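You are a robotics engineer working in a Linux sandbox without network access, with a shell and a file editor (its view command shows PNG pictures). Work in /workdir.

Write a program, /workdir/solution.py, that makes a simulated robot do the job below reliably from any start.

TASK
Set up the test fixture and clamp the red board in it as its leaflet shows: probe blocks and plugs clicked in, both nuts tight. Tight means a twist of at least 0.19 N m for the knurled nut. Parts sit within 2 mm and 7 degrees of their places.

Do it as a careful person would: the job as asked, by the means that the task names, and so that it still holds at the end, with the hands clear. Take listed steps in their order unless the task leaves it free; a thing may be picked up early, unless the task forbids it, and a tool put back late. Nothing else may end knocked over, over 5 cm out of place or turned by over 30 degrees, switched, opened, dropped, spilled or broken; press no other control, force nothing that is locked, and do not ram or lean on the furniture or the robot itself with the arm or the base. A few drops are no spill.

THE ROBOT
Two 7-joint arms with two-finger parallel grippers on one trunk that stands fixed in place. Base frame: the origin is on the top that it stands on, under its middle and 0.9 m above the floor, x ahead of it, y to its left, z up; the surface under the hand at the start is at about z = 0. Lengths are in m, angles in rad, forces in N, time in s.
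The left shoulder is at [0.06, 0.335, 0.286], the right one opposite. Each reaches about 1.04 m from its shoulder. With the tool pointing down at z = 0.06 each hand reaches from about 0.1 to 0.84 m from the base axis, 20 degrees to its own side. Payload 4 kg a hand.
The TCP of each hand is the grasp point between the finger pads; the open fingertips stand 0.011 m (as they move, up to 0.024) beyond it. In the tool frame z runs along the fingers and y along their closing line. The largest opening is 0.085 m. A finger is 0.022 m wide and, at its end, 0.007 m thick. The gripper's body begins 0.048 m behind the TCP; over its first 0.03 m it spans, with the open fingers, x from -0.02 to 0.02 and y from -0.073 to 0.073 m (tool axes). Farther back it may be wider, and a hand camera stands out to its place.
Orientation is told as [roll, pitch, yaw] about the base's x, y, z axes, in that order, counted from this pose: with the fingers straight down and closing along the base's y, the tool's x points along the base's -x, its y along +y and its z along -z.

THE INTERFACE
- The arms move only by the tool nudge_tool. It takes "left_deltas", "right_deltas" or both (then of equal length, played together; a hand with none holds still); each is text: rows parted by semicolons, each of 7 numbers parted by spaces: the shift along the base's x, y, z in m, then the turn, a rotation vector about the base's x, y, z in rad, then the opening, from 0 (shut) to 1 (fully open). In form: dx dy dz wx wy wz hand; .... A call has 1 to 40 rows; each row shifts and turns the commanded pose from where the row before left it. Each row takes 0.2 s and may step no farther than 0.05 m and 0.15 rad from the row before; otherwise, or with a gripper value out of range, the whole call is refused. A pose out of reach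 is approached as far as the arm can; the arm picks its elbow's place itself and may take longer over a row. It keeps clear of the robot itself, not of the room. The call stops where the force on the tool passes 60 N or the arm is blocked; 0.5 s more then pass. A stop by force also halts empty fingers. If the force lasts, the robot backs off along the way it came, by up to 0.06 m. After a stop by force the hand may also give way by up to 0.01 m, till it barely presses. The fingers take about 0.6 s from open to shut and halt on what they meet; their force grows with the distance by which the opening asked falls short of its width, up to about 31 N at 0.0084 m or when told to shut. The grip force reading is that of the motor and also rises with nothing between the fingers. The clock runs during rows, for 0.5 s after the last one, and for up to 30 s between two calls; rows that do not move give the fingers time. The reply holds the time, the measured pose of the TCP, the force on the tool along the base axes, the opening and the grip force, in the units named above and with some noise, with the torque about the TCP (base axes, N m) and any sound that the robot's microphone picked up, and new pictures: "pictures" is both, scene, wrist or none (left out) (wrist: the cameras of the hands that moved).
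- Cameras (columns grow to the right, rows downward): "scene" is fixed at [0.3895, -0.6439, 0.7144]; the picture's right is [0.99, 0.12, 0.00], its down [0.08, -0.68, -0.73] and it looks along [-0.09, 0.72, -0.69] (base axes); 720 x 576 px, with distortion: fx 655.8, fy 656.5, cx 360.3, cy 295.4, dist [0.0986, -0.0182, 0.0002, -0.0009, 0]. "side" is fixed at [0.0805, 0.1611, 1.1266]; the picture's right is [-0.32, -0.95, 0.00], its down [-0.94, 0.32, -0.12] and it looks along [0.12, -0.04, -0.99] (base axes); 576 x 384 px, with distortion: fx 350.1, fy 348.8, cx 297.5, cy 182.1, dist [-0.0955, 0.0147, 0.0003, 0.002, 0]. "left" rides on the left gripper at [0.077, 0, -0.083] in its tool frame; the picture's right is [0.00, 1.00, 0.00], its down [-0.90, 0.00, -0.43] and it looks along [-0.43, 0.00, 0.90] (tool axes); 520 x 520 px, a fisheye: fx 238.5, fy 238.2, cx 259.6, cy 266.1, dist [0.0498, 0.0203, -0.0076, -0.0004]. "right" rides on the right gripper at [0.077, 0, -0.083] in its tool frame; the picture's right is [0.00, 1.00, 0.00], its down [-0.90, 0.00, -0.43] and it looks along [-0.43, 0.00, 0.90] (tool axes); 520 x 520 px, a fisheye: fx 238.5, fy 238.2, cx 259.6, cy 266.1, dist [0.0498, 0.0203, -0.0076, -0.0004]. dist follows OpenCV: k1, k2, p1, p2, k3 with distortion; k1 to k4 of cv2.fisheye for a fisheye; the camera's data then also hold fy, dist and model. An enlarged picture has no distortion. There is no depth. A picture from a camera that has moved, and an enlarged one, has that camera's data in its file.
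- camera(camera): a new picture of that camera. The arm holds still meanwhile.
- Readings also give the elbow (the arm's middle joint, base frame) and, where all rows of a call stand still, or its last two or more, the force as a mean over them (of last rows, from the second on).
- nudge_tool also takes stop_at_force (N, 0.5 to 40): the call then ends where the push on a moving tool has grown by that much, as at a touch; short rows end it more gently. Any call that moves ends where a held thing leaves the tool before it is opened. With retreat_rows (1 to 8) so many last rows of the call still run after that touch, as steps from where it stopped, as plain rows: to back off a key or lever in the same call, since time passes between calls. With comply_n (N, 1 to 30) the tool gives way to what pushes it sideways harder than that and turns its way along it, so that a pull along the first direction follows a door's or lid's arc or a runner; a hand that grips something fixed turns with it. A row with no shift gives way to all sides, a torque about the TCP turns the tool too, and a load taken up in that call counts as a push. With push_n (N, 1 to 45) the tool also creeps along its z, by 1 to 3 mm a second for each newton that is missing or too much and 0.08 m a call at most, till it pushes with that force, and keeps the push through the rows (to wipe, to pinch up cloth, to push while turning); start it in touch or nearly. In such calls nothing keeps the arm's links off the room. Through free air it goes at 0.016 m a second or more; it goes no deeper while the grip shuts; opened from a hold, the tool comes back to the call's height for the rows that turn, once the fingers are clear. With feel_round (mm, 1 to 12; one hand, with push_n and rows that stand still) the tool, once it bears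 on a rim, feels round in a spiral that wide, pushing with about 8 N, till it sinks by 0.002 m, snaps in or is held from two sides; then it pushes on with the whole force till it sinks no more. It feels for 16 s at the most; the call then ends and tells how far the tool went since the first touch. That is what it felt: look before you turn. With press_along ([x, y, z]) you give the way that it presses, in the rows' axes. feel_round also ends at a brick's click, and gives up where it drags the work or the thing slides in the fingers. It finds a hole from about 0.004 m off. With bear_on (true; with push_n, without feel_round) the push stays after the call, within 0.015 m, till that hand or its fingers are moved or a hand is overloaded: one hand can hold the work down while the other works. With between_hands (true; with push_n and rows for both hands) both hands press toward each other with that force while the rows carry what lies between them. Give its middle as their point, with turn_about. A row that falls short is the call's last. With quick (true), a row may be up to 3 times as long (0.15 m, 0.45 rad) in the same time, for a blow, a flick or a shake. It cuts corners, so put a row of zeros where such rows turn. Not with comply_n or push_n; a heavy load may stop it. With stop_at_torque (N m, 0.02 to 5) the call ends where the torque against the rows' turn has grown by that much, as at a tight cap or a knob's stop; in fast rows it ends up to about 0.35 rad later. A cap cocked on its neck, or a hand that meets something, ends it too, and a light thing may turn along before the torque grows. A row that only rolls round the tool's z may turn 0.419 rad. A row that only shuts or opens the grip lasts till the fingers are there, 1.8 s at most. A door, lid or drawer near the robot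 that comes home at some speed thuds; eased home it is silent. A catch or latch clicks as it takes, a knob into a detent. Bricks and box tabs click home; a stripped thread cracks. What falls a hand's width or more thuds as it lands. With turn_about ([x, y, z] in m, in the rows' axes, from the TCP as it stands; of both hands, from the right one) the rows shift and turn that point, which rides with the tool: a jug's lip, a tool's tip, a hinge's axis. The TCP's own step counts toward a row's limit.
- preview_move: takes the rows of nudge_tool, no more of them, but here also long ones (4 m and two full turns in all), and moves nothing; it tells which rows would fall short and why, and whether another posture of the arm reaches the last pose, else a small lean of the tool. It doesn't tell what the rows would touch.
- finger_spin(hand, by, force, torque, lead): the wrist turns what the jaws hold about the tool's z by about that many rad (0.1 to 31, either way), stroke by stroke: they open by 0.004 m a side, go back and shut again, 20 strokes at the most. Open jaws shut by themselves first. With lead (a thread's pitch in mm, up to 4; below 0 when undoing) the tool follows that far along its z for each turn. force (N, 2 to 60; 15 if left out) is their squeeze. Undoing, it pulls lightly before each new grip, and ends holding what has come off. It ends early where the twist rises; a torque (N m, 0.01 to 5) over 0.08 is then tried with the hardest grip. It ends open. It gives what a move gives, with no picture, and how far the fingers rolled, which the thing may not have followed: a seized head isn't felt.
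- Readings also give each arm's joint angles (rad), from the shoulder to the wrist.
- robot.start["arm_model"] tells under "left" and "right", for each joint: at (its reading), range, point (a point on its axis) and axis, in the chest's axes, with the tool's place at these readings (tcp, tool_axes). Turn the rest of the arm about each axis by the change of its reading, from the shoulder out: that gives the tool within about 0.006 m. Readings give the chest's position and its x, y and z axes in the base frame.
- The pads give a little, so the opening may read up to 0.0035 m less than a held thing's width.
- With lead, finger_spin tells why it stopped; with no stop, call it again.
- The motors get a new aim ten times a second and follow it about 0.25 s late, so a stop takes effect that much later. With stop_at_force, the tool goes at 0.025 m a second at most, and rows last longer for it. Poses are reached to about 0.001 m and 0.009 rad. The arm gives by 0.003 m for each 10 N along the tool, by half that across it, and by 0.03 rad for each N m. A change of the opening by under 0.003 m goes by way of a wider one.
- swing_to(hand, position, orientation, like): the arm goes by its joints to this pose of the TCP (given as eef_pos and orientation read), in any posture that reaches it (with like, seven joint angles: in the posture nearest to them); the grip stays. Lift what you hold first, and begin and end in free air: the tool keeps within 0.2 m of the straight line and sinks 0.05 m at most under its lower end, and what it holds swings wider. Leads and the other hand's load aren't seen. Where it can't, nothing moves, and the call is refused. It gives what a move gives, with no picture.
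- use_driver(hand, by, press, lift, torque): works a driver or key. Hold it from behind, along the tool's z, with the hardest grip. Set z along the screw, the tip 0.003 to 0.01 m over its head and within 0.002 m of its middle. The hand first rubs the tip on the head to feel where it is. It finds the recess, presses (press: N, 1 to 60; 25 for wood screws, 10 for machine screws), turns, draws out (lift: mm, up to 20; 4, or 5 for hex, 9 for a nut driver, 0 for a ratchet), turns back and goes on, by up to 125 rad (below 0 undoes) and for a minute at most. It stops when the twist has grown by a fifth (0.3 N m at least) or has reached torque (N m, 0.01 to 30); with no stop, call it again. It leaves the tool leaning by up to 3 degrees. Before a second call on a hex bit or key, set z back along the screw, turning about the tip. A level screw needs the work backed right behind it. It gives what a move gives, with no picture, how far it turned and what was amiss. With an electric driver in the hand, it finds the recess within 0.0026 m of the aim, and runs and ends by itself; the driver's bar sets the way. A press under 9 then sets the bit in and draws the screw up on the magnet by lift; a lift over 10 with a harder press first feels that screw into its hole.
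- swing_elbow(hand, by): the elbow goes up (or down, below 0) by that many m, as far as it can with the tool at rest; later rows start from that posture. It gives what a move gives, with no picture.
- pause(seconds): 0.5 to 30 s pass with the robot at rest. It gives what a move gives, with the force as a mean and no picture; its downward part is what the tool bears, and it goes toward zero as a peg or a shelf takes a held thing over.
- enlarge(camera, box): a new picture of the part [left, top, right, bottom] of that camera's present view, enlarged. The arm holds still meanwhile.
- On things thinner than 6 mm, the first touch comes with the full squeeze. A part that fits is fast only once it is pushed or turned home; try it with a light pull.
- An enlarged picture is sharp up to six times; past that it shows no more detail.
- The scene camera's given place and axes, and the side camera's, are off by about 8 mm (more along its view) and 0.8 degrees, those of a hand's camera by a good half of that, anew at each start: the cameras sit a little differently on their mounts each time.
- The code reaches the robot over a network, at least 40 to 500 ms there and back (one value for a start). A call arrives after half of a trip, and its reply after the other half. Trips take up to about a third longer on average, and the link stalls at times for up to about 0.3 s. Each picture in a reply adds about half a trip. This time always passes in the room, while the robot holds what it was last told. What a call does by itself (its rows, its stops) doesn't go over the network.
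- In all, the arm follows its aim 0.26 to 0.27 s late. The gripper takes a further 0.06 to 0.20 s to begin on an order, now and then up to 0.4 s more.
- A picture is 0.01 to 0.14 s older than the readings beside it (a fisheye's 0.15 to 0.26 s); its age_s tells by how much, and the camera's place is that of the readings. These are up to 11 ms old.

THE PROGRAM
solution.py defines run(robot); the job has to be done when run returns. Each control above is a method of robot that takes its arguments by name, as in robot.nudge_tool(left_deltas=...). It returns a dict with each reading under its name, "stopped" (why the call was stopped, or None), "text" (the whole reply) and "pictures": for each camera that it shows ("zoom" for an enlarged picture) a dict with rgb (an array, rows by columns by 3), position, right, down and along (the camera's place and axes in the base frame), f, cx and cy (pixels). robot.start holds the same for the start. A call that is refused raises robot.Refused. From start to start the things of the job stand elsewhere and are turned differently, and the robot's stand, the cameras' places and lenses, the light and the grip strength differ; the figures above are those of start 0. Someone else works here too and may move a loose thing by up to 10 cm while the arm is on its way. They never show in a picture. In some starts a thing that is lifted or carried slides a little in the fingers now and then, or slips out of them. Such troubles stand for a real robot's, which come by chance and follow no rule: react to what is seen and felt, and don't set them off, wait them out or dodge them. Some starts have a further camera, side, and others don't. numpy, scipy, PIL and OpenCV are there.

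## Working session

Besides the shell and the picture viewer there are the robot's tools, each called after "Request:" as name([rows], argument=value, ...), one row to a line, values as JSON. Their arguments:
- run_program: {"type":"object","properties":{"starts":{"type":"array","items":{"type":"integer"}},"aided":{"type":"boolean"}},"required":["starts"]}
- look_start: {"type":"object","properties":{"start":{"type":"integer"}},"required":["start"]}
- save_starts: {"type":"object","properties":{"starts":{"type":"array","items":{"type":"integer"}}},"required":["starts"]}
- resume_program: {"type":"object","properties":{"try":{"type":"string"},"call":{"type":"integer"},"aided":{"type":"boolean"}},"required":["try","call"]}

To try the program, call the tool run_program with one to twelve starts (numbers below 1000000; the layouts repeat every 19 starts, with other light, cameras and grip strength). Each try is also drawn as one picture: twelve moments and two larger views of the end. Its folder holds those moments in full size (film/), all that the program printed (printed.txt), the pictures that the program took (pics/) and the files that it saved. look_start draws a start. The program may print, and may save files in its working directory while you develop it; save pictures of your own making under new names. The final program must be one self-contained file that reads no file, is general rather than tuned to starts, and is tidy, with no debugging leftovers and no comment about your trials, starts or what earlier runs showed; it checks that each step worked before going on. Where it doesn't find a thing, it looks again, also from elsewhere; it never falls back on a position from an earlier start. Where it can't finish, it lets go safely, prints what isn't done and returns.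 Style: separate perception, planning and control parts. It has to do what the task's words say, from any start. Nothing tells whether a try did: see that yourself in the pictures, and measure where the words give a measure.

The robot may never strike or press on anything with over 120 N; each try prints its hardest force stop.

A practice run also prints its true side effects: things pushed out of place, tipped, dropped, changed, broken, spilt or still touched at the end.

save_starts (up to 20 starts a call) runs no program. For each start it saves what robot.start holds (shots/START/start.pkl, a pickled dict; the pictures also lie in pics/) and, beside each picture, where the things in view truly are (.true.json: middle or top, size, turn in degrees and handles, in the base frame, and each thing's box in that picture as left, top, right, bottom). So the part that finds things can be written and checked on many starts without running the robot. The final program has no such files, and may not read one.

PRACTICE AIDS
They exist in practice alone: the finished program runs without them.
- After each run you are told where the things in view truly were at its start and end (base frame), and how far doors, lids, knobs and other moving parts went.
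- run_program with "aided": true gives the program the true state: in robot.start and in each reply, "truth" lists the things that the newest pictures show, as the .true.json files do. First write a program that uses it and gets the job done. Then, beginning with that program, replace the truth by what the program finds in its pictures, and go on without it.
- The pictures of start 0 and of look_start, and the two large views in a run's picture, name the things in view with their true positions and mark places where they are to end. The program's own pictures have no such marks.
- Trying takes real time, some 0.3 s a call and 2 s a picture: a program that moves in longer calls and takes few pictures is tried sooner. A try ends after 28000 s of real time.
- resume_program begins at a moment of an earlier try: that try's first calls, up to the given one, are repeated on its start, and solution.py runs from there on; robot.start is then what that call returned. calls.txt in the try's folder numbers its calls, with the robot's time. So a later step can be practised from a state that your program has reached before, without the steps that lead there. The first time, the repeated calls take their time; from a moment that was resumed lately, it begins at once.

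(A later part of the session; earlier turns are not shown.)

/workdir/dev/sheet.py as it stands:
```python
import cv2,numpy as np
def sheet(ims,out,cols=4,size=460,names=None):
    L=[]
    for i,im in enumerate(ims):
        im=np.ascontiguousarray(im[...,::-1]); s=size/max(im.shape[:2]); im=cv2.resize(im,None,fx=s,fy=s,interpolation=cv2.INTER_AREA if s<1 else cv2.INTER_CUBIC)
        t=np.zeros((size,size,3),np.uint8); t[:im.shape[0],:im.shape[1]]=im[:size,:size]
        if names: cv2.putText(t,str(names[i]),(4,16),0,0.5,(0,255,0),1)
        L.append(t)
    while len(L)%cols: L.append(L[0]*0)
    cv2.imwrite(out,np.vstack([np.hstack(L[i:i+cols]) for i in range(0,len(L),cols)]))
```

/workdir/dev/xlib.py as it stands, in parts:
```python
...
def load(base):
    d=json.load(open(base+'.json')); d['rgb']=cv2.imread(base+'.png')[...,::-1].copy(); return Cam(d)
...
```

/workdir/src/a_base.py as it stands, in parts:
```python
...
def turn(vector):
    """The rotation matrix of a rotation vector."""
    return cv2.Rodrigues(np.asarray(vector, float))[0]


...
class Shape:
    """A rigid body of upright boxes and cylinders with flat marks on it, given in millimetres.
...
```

```bash
cd /workdir; ls pics | head -80; python3 - <<'E'
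import sys,pickle; sys.path.insert(0,'dev')
from xlib import *
from sheet import sheet
A=pickle.load(open('dev/all0.pkl','rb')); print(list(A))
E
```

```text
a.png
b.png
c.png
sc0.png
sc1.png
sc2.png
sc3.png
sc4.png
['grip_side', 'grip_front', 'grip_front_shut', 'w1', 'u1', 'b1', 'w2', 'u2', 'b2', 'w3', 'u3', 'b3', 'p1', 'p2', 'p3', 'p4', 's1', 'l1', 'l2', 'cal0', 'cal1', 'cal2', 'cal3', 'cal4', 'cal5', 'cal6', 'cal7', 'cal8', 'sock', 'sock2', 'stud', 'stud2', 'post_a', 'pin_a', 'red_a', 'nut_a', 'plate_a', 'board_a', 'plate_top', 'plate_side', 'board_top', 'board_side', 'white_b', 'yellow_b', 'sleeve_b', 'post2_b', 'red2_b', 'board2_b', 'cal9', 'cal10', 'cal11', 'cal12', 'cal13', 'post', 'post_top', 'pin', 'pin_top', 'red', 'red_top', 'nut', 'nut_top', 'sleeve', 'sleeve_top']
```

```bash
cd /workdir; python3 - <<'E'
import sys,pickle; sys.path.insert(0,'dev')
from xlib import *
from sheet import sheet
A=pickle.load(open('dev/all0.pkl','rb'))
k=['l1','l2','cal0','sock','red_a','nut_a','plate_a','board_a']
sheet([A[i].rgb for i in k],'pics/a.png',4,460,k)
E
ls runs/003_start0/pics | head -30
```

```text
000_left.json
000_left.png
000_right.json
000_right.png
000_scene.json
000_scene.png
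000_side.json
000_side.png
002_right.json
002_right.png
003_zoom.json
003_zoom.png
004_zoom.json
004_zoom.png
005_zoom.json
005_zoom.png
008_zoom.json
008_zoom.png
```

View /workdir/pics/a.png

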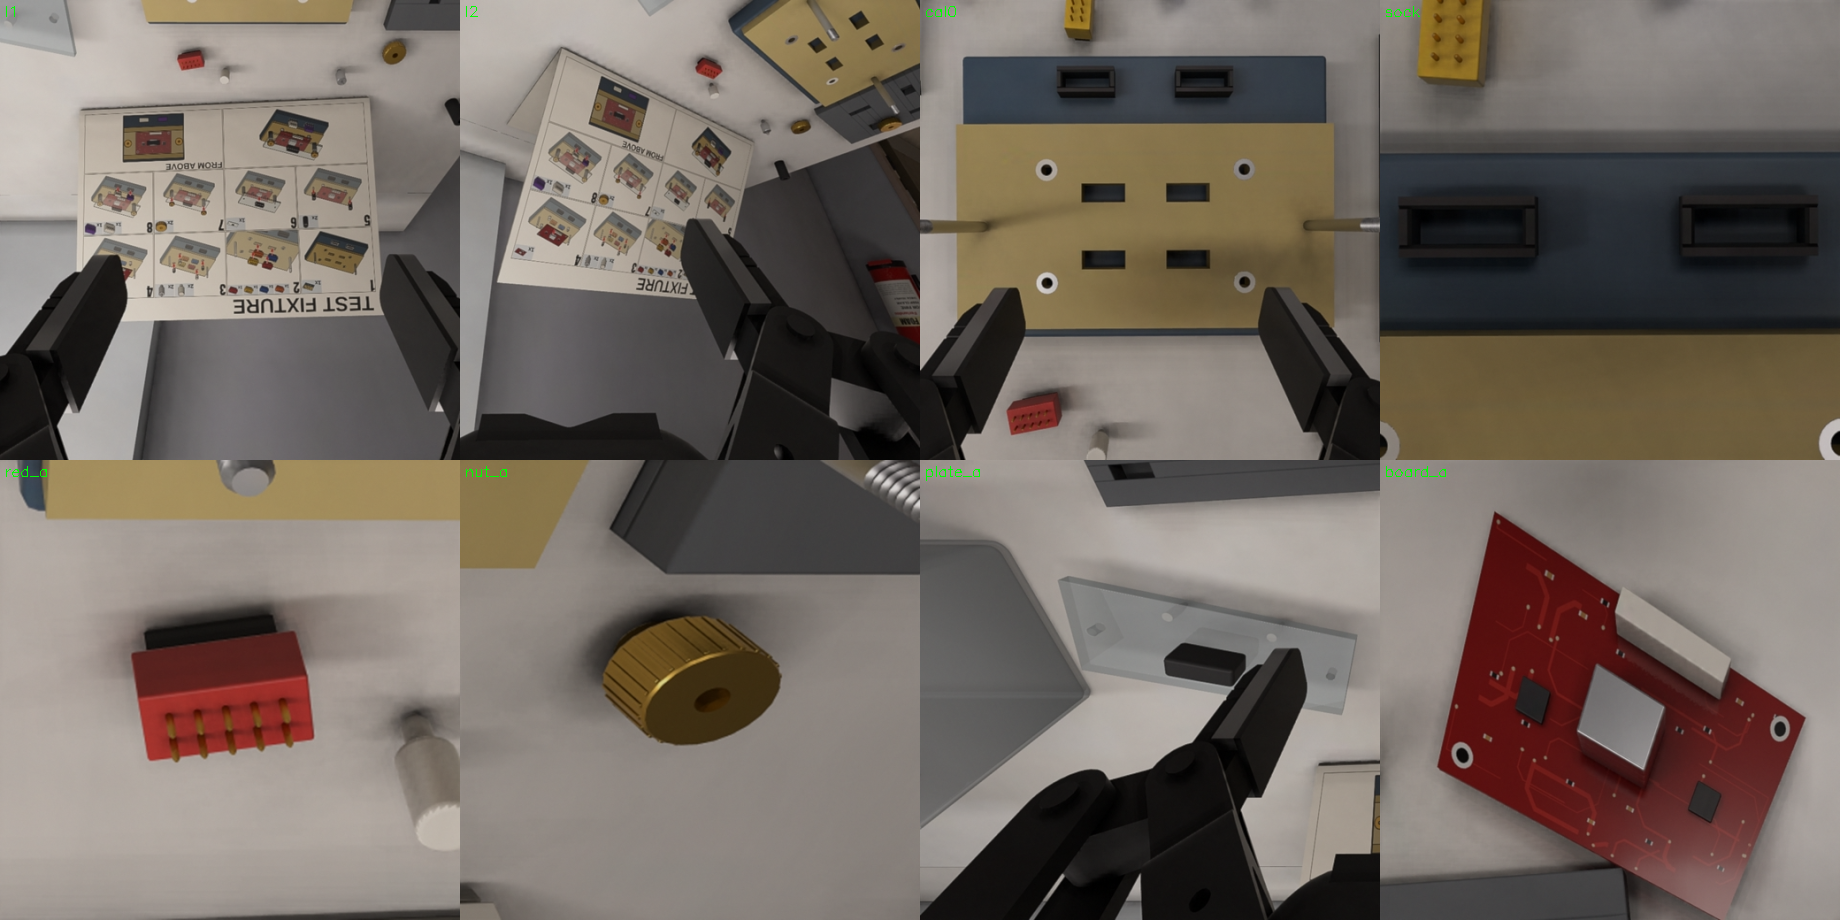

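```bash
cd /workdir; python3 - <<'E'
import sys,pickle; sys.path.insert(0,'dev')
from xlib import *
from sheet import sheet
ims=[];n=[]
for s in (10,18,7,16):
    d=pickle.load(open(f'shots/{s}/start.pkl','rb'))
    for k in ('scene','right','left'):
        ims.append(d['pictures'][k]['rgb']); n.append(f'{s} {k}')
sheet([ims[i] for i in (0,3,6,9,1,4,7,10,2,5,8,11)],'pics/a.png',4,480,[n[i] for i in (0,3,6,9,1,4,7,10,2,5,8,11)])
d=pickle.load(open(f'shots/0/start.pkl','rb')); print(d['arm_model']['right']); print(d['arm_model']['left']['range'])
E
```

```text
{'at': [0.76725, 0.30386, -0.00052, 1.33134, 0.0, 1.50604, 2.37382], 'range': [[-3.05433, 3.05433], [-2.19911, 2.19911], [-3.05433, 3.05433], [0.03491, 2.53073], [-3.05433, 3.05433], [-2.04204, 2.04204], [-3.05433, 3.05433]], 'point': [[0.06, -0.33, -0.1283], [0.0637, -0.3339, 0.0], [0.1135, -0.2948, 0.2008], [0.1543, -0.2465, 0.4015], [0.2996, -0.0975, 0.3881], [0.3755, -0.024, 0.3813], [0.3754, -0.0238, 0.2138]], 'axis': [[0.0, 0.0, 1.0], [-0.6941, 0.7199, 0.0], [-0.2153, -0.2076, -0.9542], [-0.6944, 0.7196, 0.0001], [-0.7181, -0.693, 0.0644], [-0.6944, 0.7196, 0.0001], [-0.0002, -0.0003, 1.0]], 'slides': [False, False, False, False, False, False, False], 'tcp': [0.3755, -0.0237, 0.0718], 'tool_axes': [[-1.0, 0.0001, -0.0002], [0.0001, 1.0, 0.0003], [0.0002, 0.0003, -1.0]]}
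[[-3.05433, 3.05433], [-2.19911, 2.19911], [-3.05433, 3.05433], [0.03491, 2.53073], [-3.05433, 3.05433], [-2.04204, 2.04204], [-3.05433, 3.05433]]
```

View /workdir/pics/a.png

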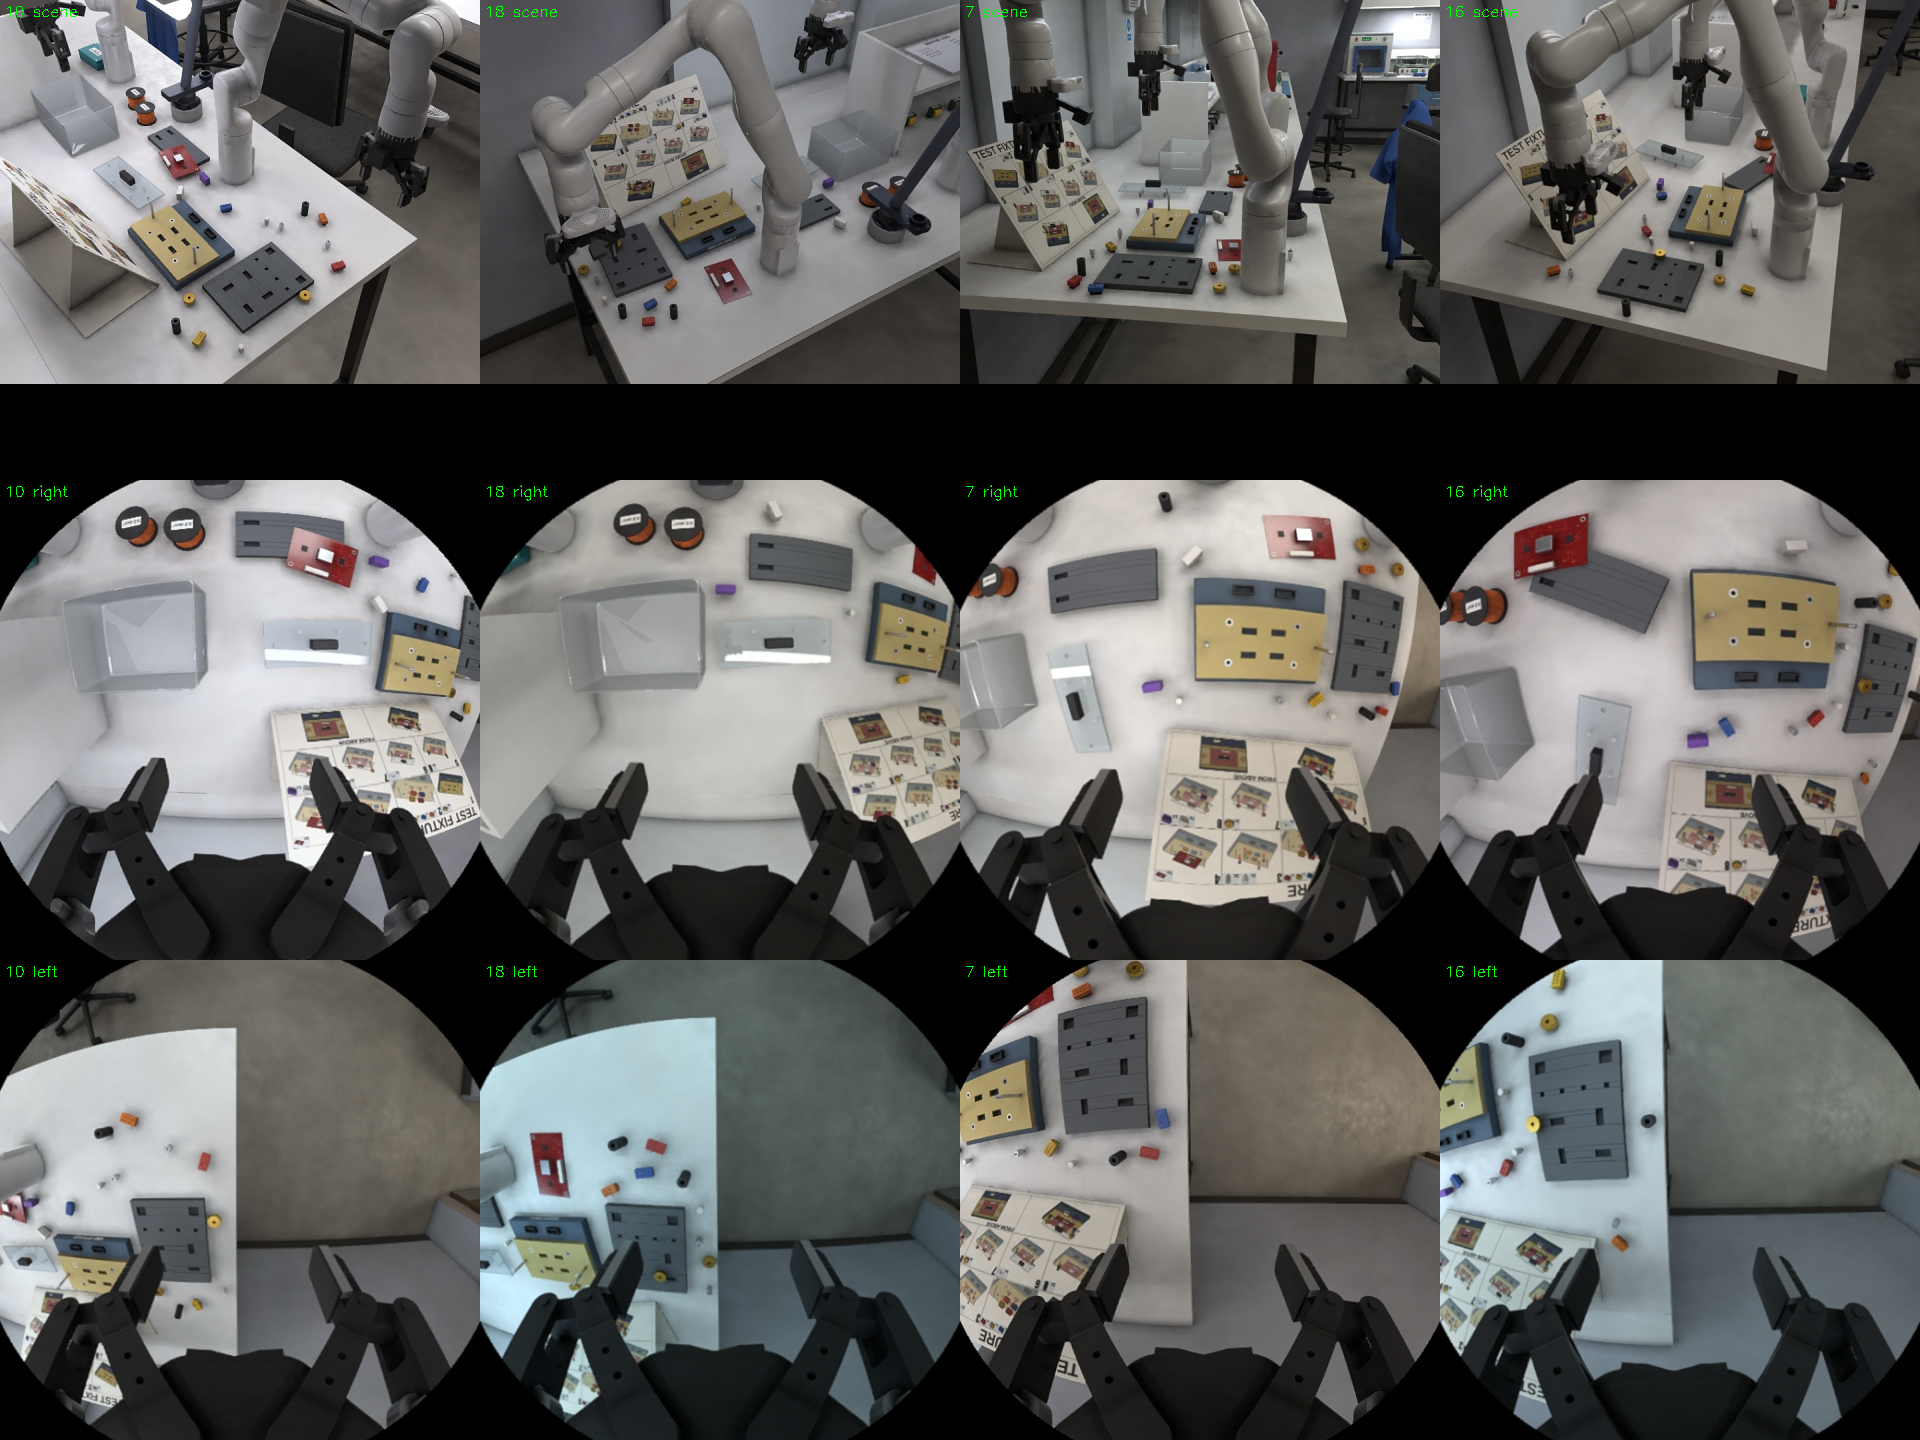

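```bash
cd /workdir; cat > src/b_things.py <<'E'


# ======================================================================================================================
# The things of the job and the leaflet's steps (sizes in millimetres)
# ======================================================================================================================

SIDES = (-1, 1)
DECK, STUD_TOP = 36, 95

# The fixture's frame lies on the bench under its middle: x runs to the leaflet's right, y away from the sockets.
FIXTURE = Shape(
    boxes=[(0, 0, 0, 24, 219.5, 169.5), (0, 18, 24, DECK, 214, 116)]
    + [(34 * a, -66.3, 24, 33.4, 33, 13.5) for a in SIDES],
    rounds=[(92 * a, 18, DECK, STUD_TOP - 1.5, 3) for a in SIDES],
    circles=[(56 * a, 18 + 32 * b, DECK, r) for a in SIDES for b in SIDES for r in (3, 6.05)],
    oblongs=[(24 * a, 18 + 19 * b, DECK, 24.5, 10.5) for a in SIDES for b in SIDES], pitch=2.5)

ON_SIDE = (turn(X * np.pi / 2), turn(Y * np.pi / 2))
ON_HEAD = turn(X * np.pi)


@dataclass(frozen=True, eq=False)
class Kind:
    """A kind of part.  Its frame lies under its middle when it stands as it does in the fixture.

    hold: (foot, top, length, width) of the piece that the fingers take.  floor: how far down they may reach on it.
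    yaws: in how many ways it fits its place.  rests: the other ways in which it can lie on the bench.
    entry: its way down from the first touch to its seat.  push: the force that seats it, in N.
    """
    shape: Shape
    hold: tuple
    floor: float
    yaws: int
    rests: tuple
    entry: float
    push: float

    @property
    def round(self):
        return self.yaws > 2


STEM = (0, 0, 1, 8.5, 2.9)
BLOCK = Kind(Shape(boxes=[(0, 0, 0, 7.6, 24, 10), (0, 0, 7.6, 18.9, 29.7, 15.8)]),
             hold=(7.6, 18.9, 29.7, 15.8), floor=9.5, yaws=2, rests=(*ON_SIDE, ON_HEAD), entry=7.6, push=25)
PIN = Kind(Shape(rounds=[STEM, (0, 0, 8.5, 24.6, 6), (0, 0, 24.6, 29.5, 1.9)], pitch=1),
           hold=(8.5, 24.6, 12, 12), floor=10, yaws=24, rests=ON_SIDE[:1], entry=8.5, push=10)
POST = Kind(Shape(rounds=[STEM, (0, 0, 8.5, 24.6, 6)], pitch=1),
            hold=(8.5, 24.6, 12, 12), floor=10, yaws=24, rests=(ON_SIDE[0], ON_HEAD), entry=8.5, push=10)
BOARD = Kind(Shape(boxes=[(0, 0, 0, 1.6, 128, 80), (0, 0, 1.6, 14.2, 26.4, 20.5), (-8, -32.5, 1.6, 9.5, 44, 6.8)],
                   circles=[(56 * a, 32 * a, 1.6, r) for a in SIDES for r in (2.24, 4.2)],
                   oblongs=[(-37.7, 4, 3, 11, 11), (36, 4, 3, 11, 11)], pitch=2),
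             hold=(1.6, 14.2, 26.4, 20.5), floor=4, yaws=1, rests=(), entry=6.4, push=8)
SLEEVE = Kind(Shape(rounds=[(0, 0, 0, 39.8, 8.9)], circles=[(0, 0, z, 3.45) for z in (0, 39.8)]),
              hold=(14, 39.8, 17.8, 17.8), floor=16, yaws=24, rests=ON_SIDE[:1], entry=STUD_TOP - DECK, push=8)
PLATE = Kind(Shape(boxes=[(0, 0, 30, 51.7, 48.8, 16.3)], panes=[(0, 0, 22, 30, 214, 84)],
                   rounds=[(40 * a, 22 * b, 0, 22, 4) for a in SIDES for b in SIDES],
                   circles=[(92 * a, 0, z, 3.6) for a in SIDES for z in (22, 30)], pitch=2),
             hold=(30, 51.7, 48.8, 16.3), floor=33, yaws=2, rests=(), entry=19, push=8)
NUT = Kind(Shape(rounds=[(0, 0, 0, 4.5, 6.5), (0, 0, 4.5, 15, 13)], circles=[(0, 0, z, 3.3) for z in (0, 15)]),
           hold=(4.5, 15, 26, 26), floor=4.5, yaws=24, rests=(ON_SIDE[0], ON_HEAD), entry=11, push=8)
PLUG = Kind(Shape(boxes=[(0, 0, 0, 8.4, 27, 8), (0, 0, 8.4, 30.7, 34, 14.5)]),
            hold=(8.4, 30.7, 34, 14.5), floor=14, yaws=2, rests=(*ON_SIDE, ON_HEAD), entry=8.4, push=25)


@dataclass(eq=False)
class Part:
    """A part, its seat in the fixture's frame, and its pose in the base frame where that is known."""
    name: str
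    kind: Kind
    colour: str
    seat: tuple
    pose: np.ndarray = None
    seated: bool = False


def leaflet_steps():
    """The parts in the leaflet's order."""
    return [Part("red probe block", BLOCK, "red", (-24, 37, 28.4)),
            Part("yellow probe block", BLOCK, "yellow", (24, 37, 28.4)),
            Part("blue probe block", BLOCK, "blue", (-24, -1, 28.4)),
            Part("orange probe block", BLOCK, "orange", (24, -1, 28.4)),
            Part("front locating pin", PIN, "grey", (-56, -14, 27.5)),
            Part("back locating pin", PIN, "grey", (56, 50, 27.5)),
            Part("back support post", POST, "white", (-56, 50, 27.5)),
            Part("front support post", POST, "white", (56, -14, 27.5)),
            Part("red board", BOARD, "red", (0, 18, 52.1)),
            Part("left stop sleeve", SLEEVE, "black", (-92, 18, DECK)),
            Part("right stop sleeve", SLEEVE, "black", (92, 18, DECK)),
            Part("pressure plate", PLATE, "black", (0, 18, 54)),
            Part("left knurled nut", NUT, "brass", (-92, 18, 84)),
            Part("right knurled nut", NUT, "brass", (92, 18, 84)),
            Part("purple plug", PLUG, "purple", (-34, -66.3, 25)),
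            Part("white plug", PLUG, "white", (34, -66.3, 25))]
E
grep -n "nudge\|text" runs/006_start0/calls.txt | head -5; ls runs/006_start0; sed -n 1,5p runs/006_start0/calls.txt | cut -c1-300
python3 - <<'E'
import pickle
d=pickle.load(open('/workdir/shots/0/start.pkl','rb'))
print({k:v for k,v in d.items() if k not in('pictures','arm_model','text')})
print({k:v for k,v in d['pictures']['right'].items() if k!='rgb'})
print({k:v for k,v in d['pictures']['scene'].items() if k!='rgb'})
E
```

```text
8:8 2.8 s nudge_tool
9:9 6.8 s nudge_tool
11:11 10.7 s nudge_tool
13:13 13.2 s nudge_tool
15:15 15.4 s nudge_tool
calls.txt
film
film.png
log.pkl
out.txt
pics
printed.txt
solution.py
1 0.1 s preview_move
2 0.3 s preview_move
3 0.4 s preview_move
4 0.5 s preview_move
5 0.5 s preview_move
{'stopped': None, 't': 0.0, 'left_eef_pos': [0.4171, 0.529, 0.2819], 'left_orientation': [0.0, 0.0, 0.0], 'left_contact_force': [0.0, 0.1, -0.2], 'left_torque': [0.03, 0.0, -0.01], 'left_grip_width': 0.0851, 'left_gripper_force': 0.1, 'left_joint angles': [-0.038, 0.29, 0.627, 1.646, -0.178, 1.262, -2.442], 'left_elbow': [0.1825, 0.3408, 0.69], 'right_eef_pos': [0.3754, -0.0238, 0.3577], 'right_orientation': [0.0, 0.0, 0.0], 'right_contact_force': [0.0, 0.1, 0.8], 'right_torque': [0.01, -0.02, -0.03], 'right_grip_width': 0.0854, 'right_gripper_force': 0.0, 'right_joint angles': [0.768, 0.304, 0.0, 1.332, 0.0, 1.506, 2.374], 'right_elbow': [0.1543, -0.2444, 0.6856], 'chest position': [0.0001, -0.0, 0.2858], 'chest axes': [[1.0, 0.0, 0.0], [0.0, 1.0, 0.0], [0.0, 0.0, 1.0]]}
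{'position': array([ 0.2985, -0.0225,  0.4401]), 'right': array([1.6e-03, 1.0e+00, 3.0e-04]), 'down': array([ 0.9021, -0.0015,  0.4315]), 'along': array([ 4.315e-01, -4.000e-04, -9.021e-01]), 'f': 238.5, 'cx': 259.6, 'cy': 266.1, 'fy': 238.2, 'dist': array([ 0.0498,  0.0203, -0.0076, -0.0004]), 'model': 'fisheye', 'age_s': 0.24}
{'position': array([ 0.3895, -0.6439,  0.7144]), 'right': array([0.9931, 0.1171, 0.    ]), 'down': array([ 0.0802, -0.6804, -0.7284]), 'along': array([-0.0853,  0.7234, -0.6851]), 'f': 655.8, 'cx': 360.3, 'cy': 295.4, 'fy': 656.5, 'dist': array([ 0.0986, -0.0182,  0.0002, -0.0009,  0.    ]), 'model': 'radial', 'age_s': 0.027}
```

```bash
cd /workdir; ls -la src; wc -l src/*; cat src/a_base.py src/b_things.py src/c_view.py > /tmp/t.py && python3 /tmp/t.py && echo ok; cat runs/006_start0/out.txt | head -30 | cut -c1-700
```

```text
total 36
drwxr-xr-x 2 agent agent 4096 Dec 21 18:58 .
drwxr-xr-x 8 agent agent 4096 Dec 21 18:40 ..
-rw-r--r-- 1 agent agent 7360 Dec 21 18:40 a_base.py
-rw-r--r-- 1 agent agent 4941 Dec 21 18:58 b_things.py
-rw-r--r-- 1 agent agent 9734 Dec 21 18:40 c_view.py
  162 src/a_base.py
   94 src/b_things.py
  191 src/c_view.py
  447 total
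ok
0.5 0 0 0 0 0 1 -> {'stopped': None, 'text': 'right hand would fall short: row 1 (row 1: joint 6 at its end (1 is at the shoulder); short by 0.267 m and 0.0 rad; no clear posture reaches the last pose from here)', 'right hand would fall short': 'row 1 (row 1: joint 6 at its end (1 is at the shoulder); short by 0.267 m and 0.0 rad; no clear posture reaches the last pose from here)', 'pictures': {}} 0.6
0 0.5 -0.1 0 0 0 1 -> {'stopped': None, 'text': 'right hand would fall short: row 1 (row 1: joint 4 at its end (1 is at the shoulder); short by 0.232 m and 0.0 rad; no clear posture reaches the last pose from here)', 'right hand would fall short': 'row 1 (row 1: joint 4 at its end (1 is at the shoulder); short by 0.232 m and 0.0 rad; no clear posture reaches the last pose from here)', 'pictures': {}} 0.83
-0.2 0.3 -0.3 0 0 0 1;-0.1 0 0 0 0 0 1 -> {'stopped': None, 'text': 'right hand would fall short: row 1, 2 (row 1: the arm would meet the other arm; short by 0.015 m and 0.0 rad; no clear posture reaches the last pose from here)', 'right hand would fall short': 'row 1, 2 (row 1: the arm would meet the other arm; short by 0.015 m and 0.0 rad; no clear posture reaches the last pose from here)', 'pictures': {}} 0.78
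0 0 0 0 0 2 1 -> {'stopped': None, 'text': 'right hand would fall short: row 1 (row 1: joint 6, 7 at its end (1 is at the shoulder); short by 0.002 m and 0.384 rad; another posture of the arm reaches the last pose)', 'right hand would fall short': 'row 1 (row 1: joint 6, 7 at its end (1 is at the shoulder); short by 0.002 m and 0.384 rad; another posture of the arm reaches the last pose)', 'pictures': {}} 0.55
-0.3 0 -0.3 0 0 0 1 -> {'stopped': None, 'text': "right hand would fall short: row 1 (row 1: the arm would meet the robot's body; short by 0.024 m and 0.0 rad; no clear posture reaches the last pose from here; it does with the tool turned by [0.0, 0.262, 0.0] rad about the base axes)", 'right hand would fall short': "row 1 (row 1: the arm would meet the robot's body; short by 0.024 m and 0.0 rad; no clear posture reaches the last pose from here; it does with the tool turned by [0.0, 0.262, 0.0] rad about the base axes)", 'pictures': {}} 0.62
0 0 0 0 0 -3 1;0 0 0 0 0 -2 1;0 0 -0.3 0 0 0 1 -> {'stopped': None, 'text': 'every row is in reach', 'every row is in reach': '', 'pictures': {}} 0.28
-0.2 -0.25 -0.3 0 0 0 1 -> {'stopped': None, 'text': 'right hand would fall short: row 1 (row 1: joint 4 at its end (1 is at the shoulder); short by 0.095 m and 0.0 rad; no clear posture reaches the last pose from here; it does with the tool turned by [-0.524, 0.0, 0.0] rad about the base axes)', 'right hand would fall short': 'row 1 (row 1: joint 4 at its end (1 is at the shoulder); short by 0.095 m and 0.0 rad; no clear posture reaches the last pose from here; it does with the tool turned by [-0.524, 0.0, 0.0] rad about the base axes)', 'pictures': {}} 0.53
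go t: 2.8 | right joints allow a turn about the tool's z of: [6.109, -1.571] [-0.7 -2.2 -1.1] real 5.9
go t: 6.8 | left joints allow a turn about the tool's z of: [5.585, -2.618] [ 0.   0.7 -0.2] real 9.1
go t: 10.7 | right joints allow a turn about the tool's z of: [4.538, -3.142] [1.1 2.  1.7] real 15.2
go t: 19.4 | left joints allow a turn about the tool's z of: [5.411, -1.571] [-0.7 -0.3  0.2] real 24.2
go t: 23.2 | right joints allow a turn about the tool's z of: [6.283, -1.92] [ 1.3  2.1 -0.6] real 27.7
go t: 29.7 | right joints allow a turn about the tool's z of: [3.84, -4.887] [-1.8 -0.7 -0.3] real 35.1
go t: 32.6 | right joints allow a turn about the tool's z of: [4.363, -4.189] [-0.3 -1.1 -1.1] real 40.6
go t: 35.4 | right joints allow a turn about the tool's z of: [5.236, -3.665] [0.4 0.5 0.4] real 44.3
go t: 39.0 | right joints allow a turn about the tool's z of: [6.283, -0.698] [0.4 0.4 0.8] real 49.2
go t: 42.2 | right joints allow a turn about the tool's z of: [5.934, -1.571] [-0.6 -3.3  0.7] real 55.8
go t: 44.9 | right joints allow a turn about the tool's z of: [5.411, -1.396] [-0.1  3.  -1.6] real 59.2
go t: 48.4 | right joints allow a turn about the tool's z of: [6.283, -0.698] [ 1.7  1.  -0.4] real 63.0
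go t: 52.3 | right hand out of reach, approached as far as the arm can: row 6 (row 6: joint 1 at its end (1 is at the shoulder); short by 0.034 m and 0.087 rad) | right joints allow a turn about the tool's z of: [4.712, -1.396] [  15.1 -105.2   44.6] real 67.8
  fine [  15.1 -105.3   74.7] [  66. -201.  206.]
  fine [  15.1 -105.3   74.6] [  66. -201.  206.]
  fine [  15.1 -105.3   74.6] [  66. -201.  206.]
  fine [  15.1 -105.3   74.6] [  66. -201.  206.]
  fine [  15.1 -105.3   74.6] [  66. -201.  206.]
go t: 57.0 | right hand out of reach, approached as far as the arm can: row 1 (row 1: joint 1 at its end (1 is at the shoulder); short by 0.025 m and 0.087 rad) | right joints allow a turn about the tool's z of: [4.712, -1.396] [-32.9  -5.9  73.8] real 72.2
  fine [-30.8  -5.7 101.1] [  72. -194.  186.]
  fine [-29.1  -5.3  98.7] [  73. -192.  180.]
  fine [-28.1  -6.4  96.8] [  72. -192.  169.]
  fine [-25.2  -6.7  91.2] [  72. -180.  162.]
```

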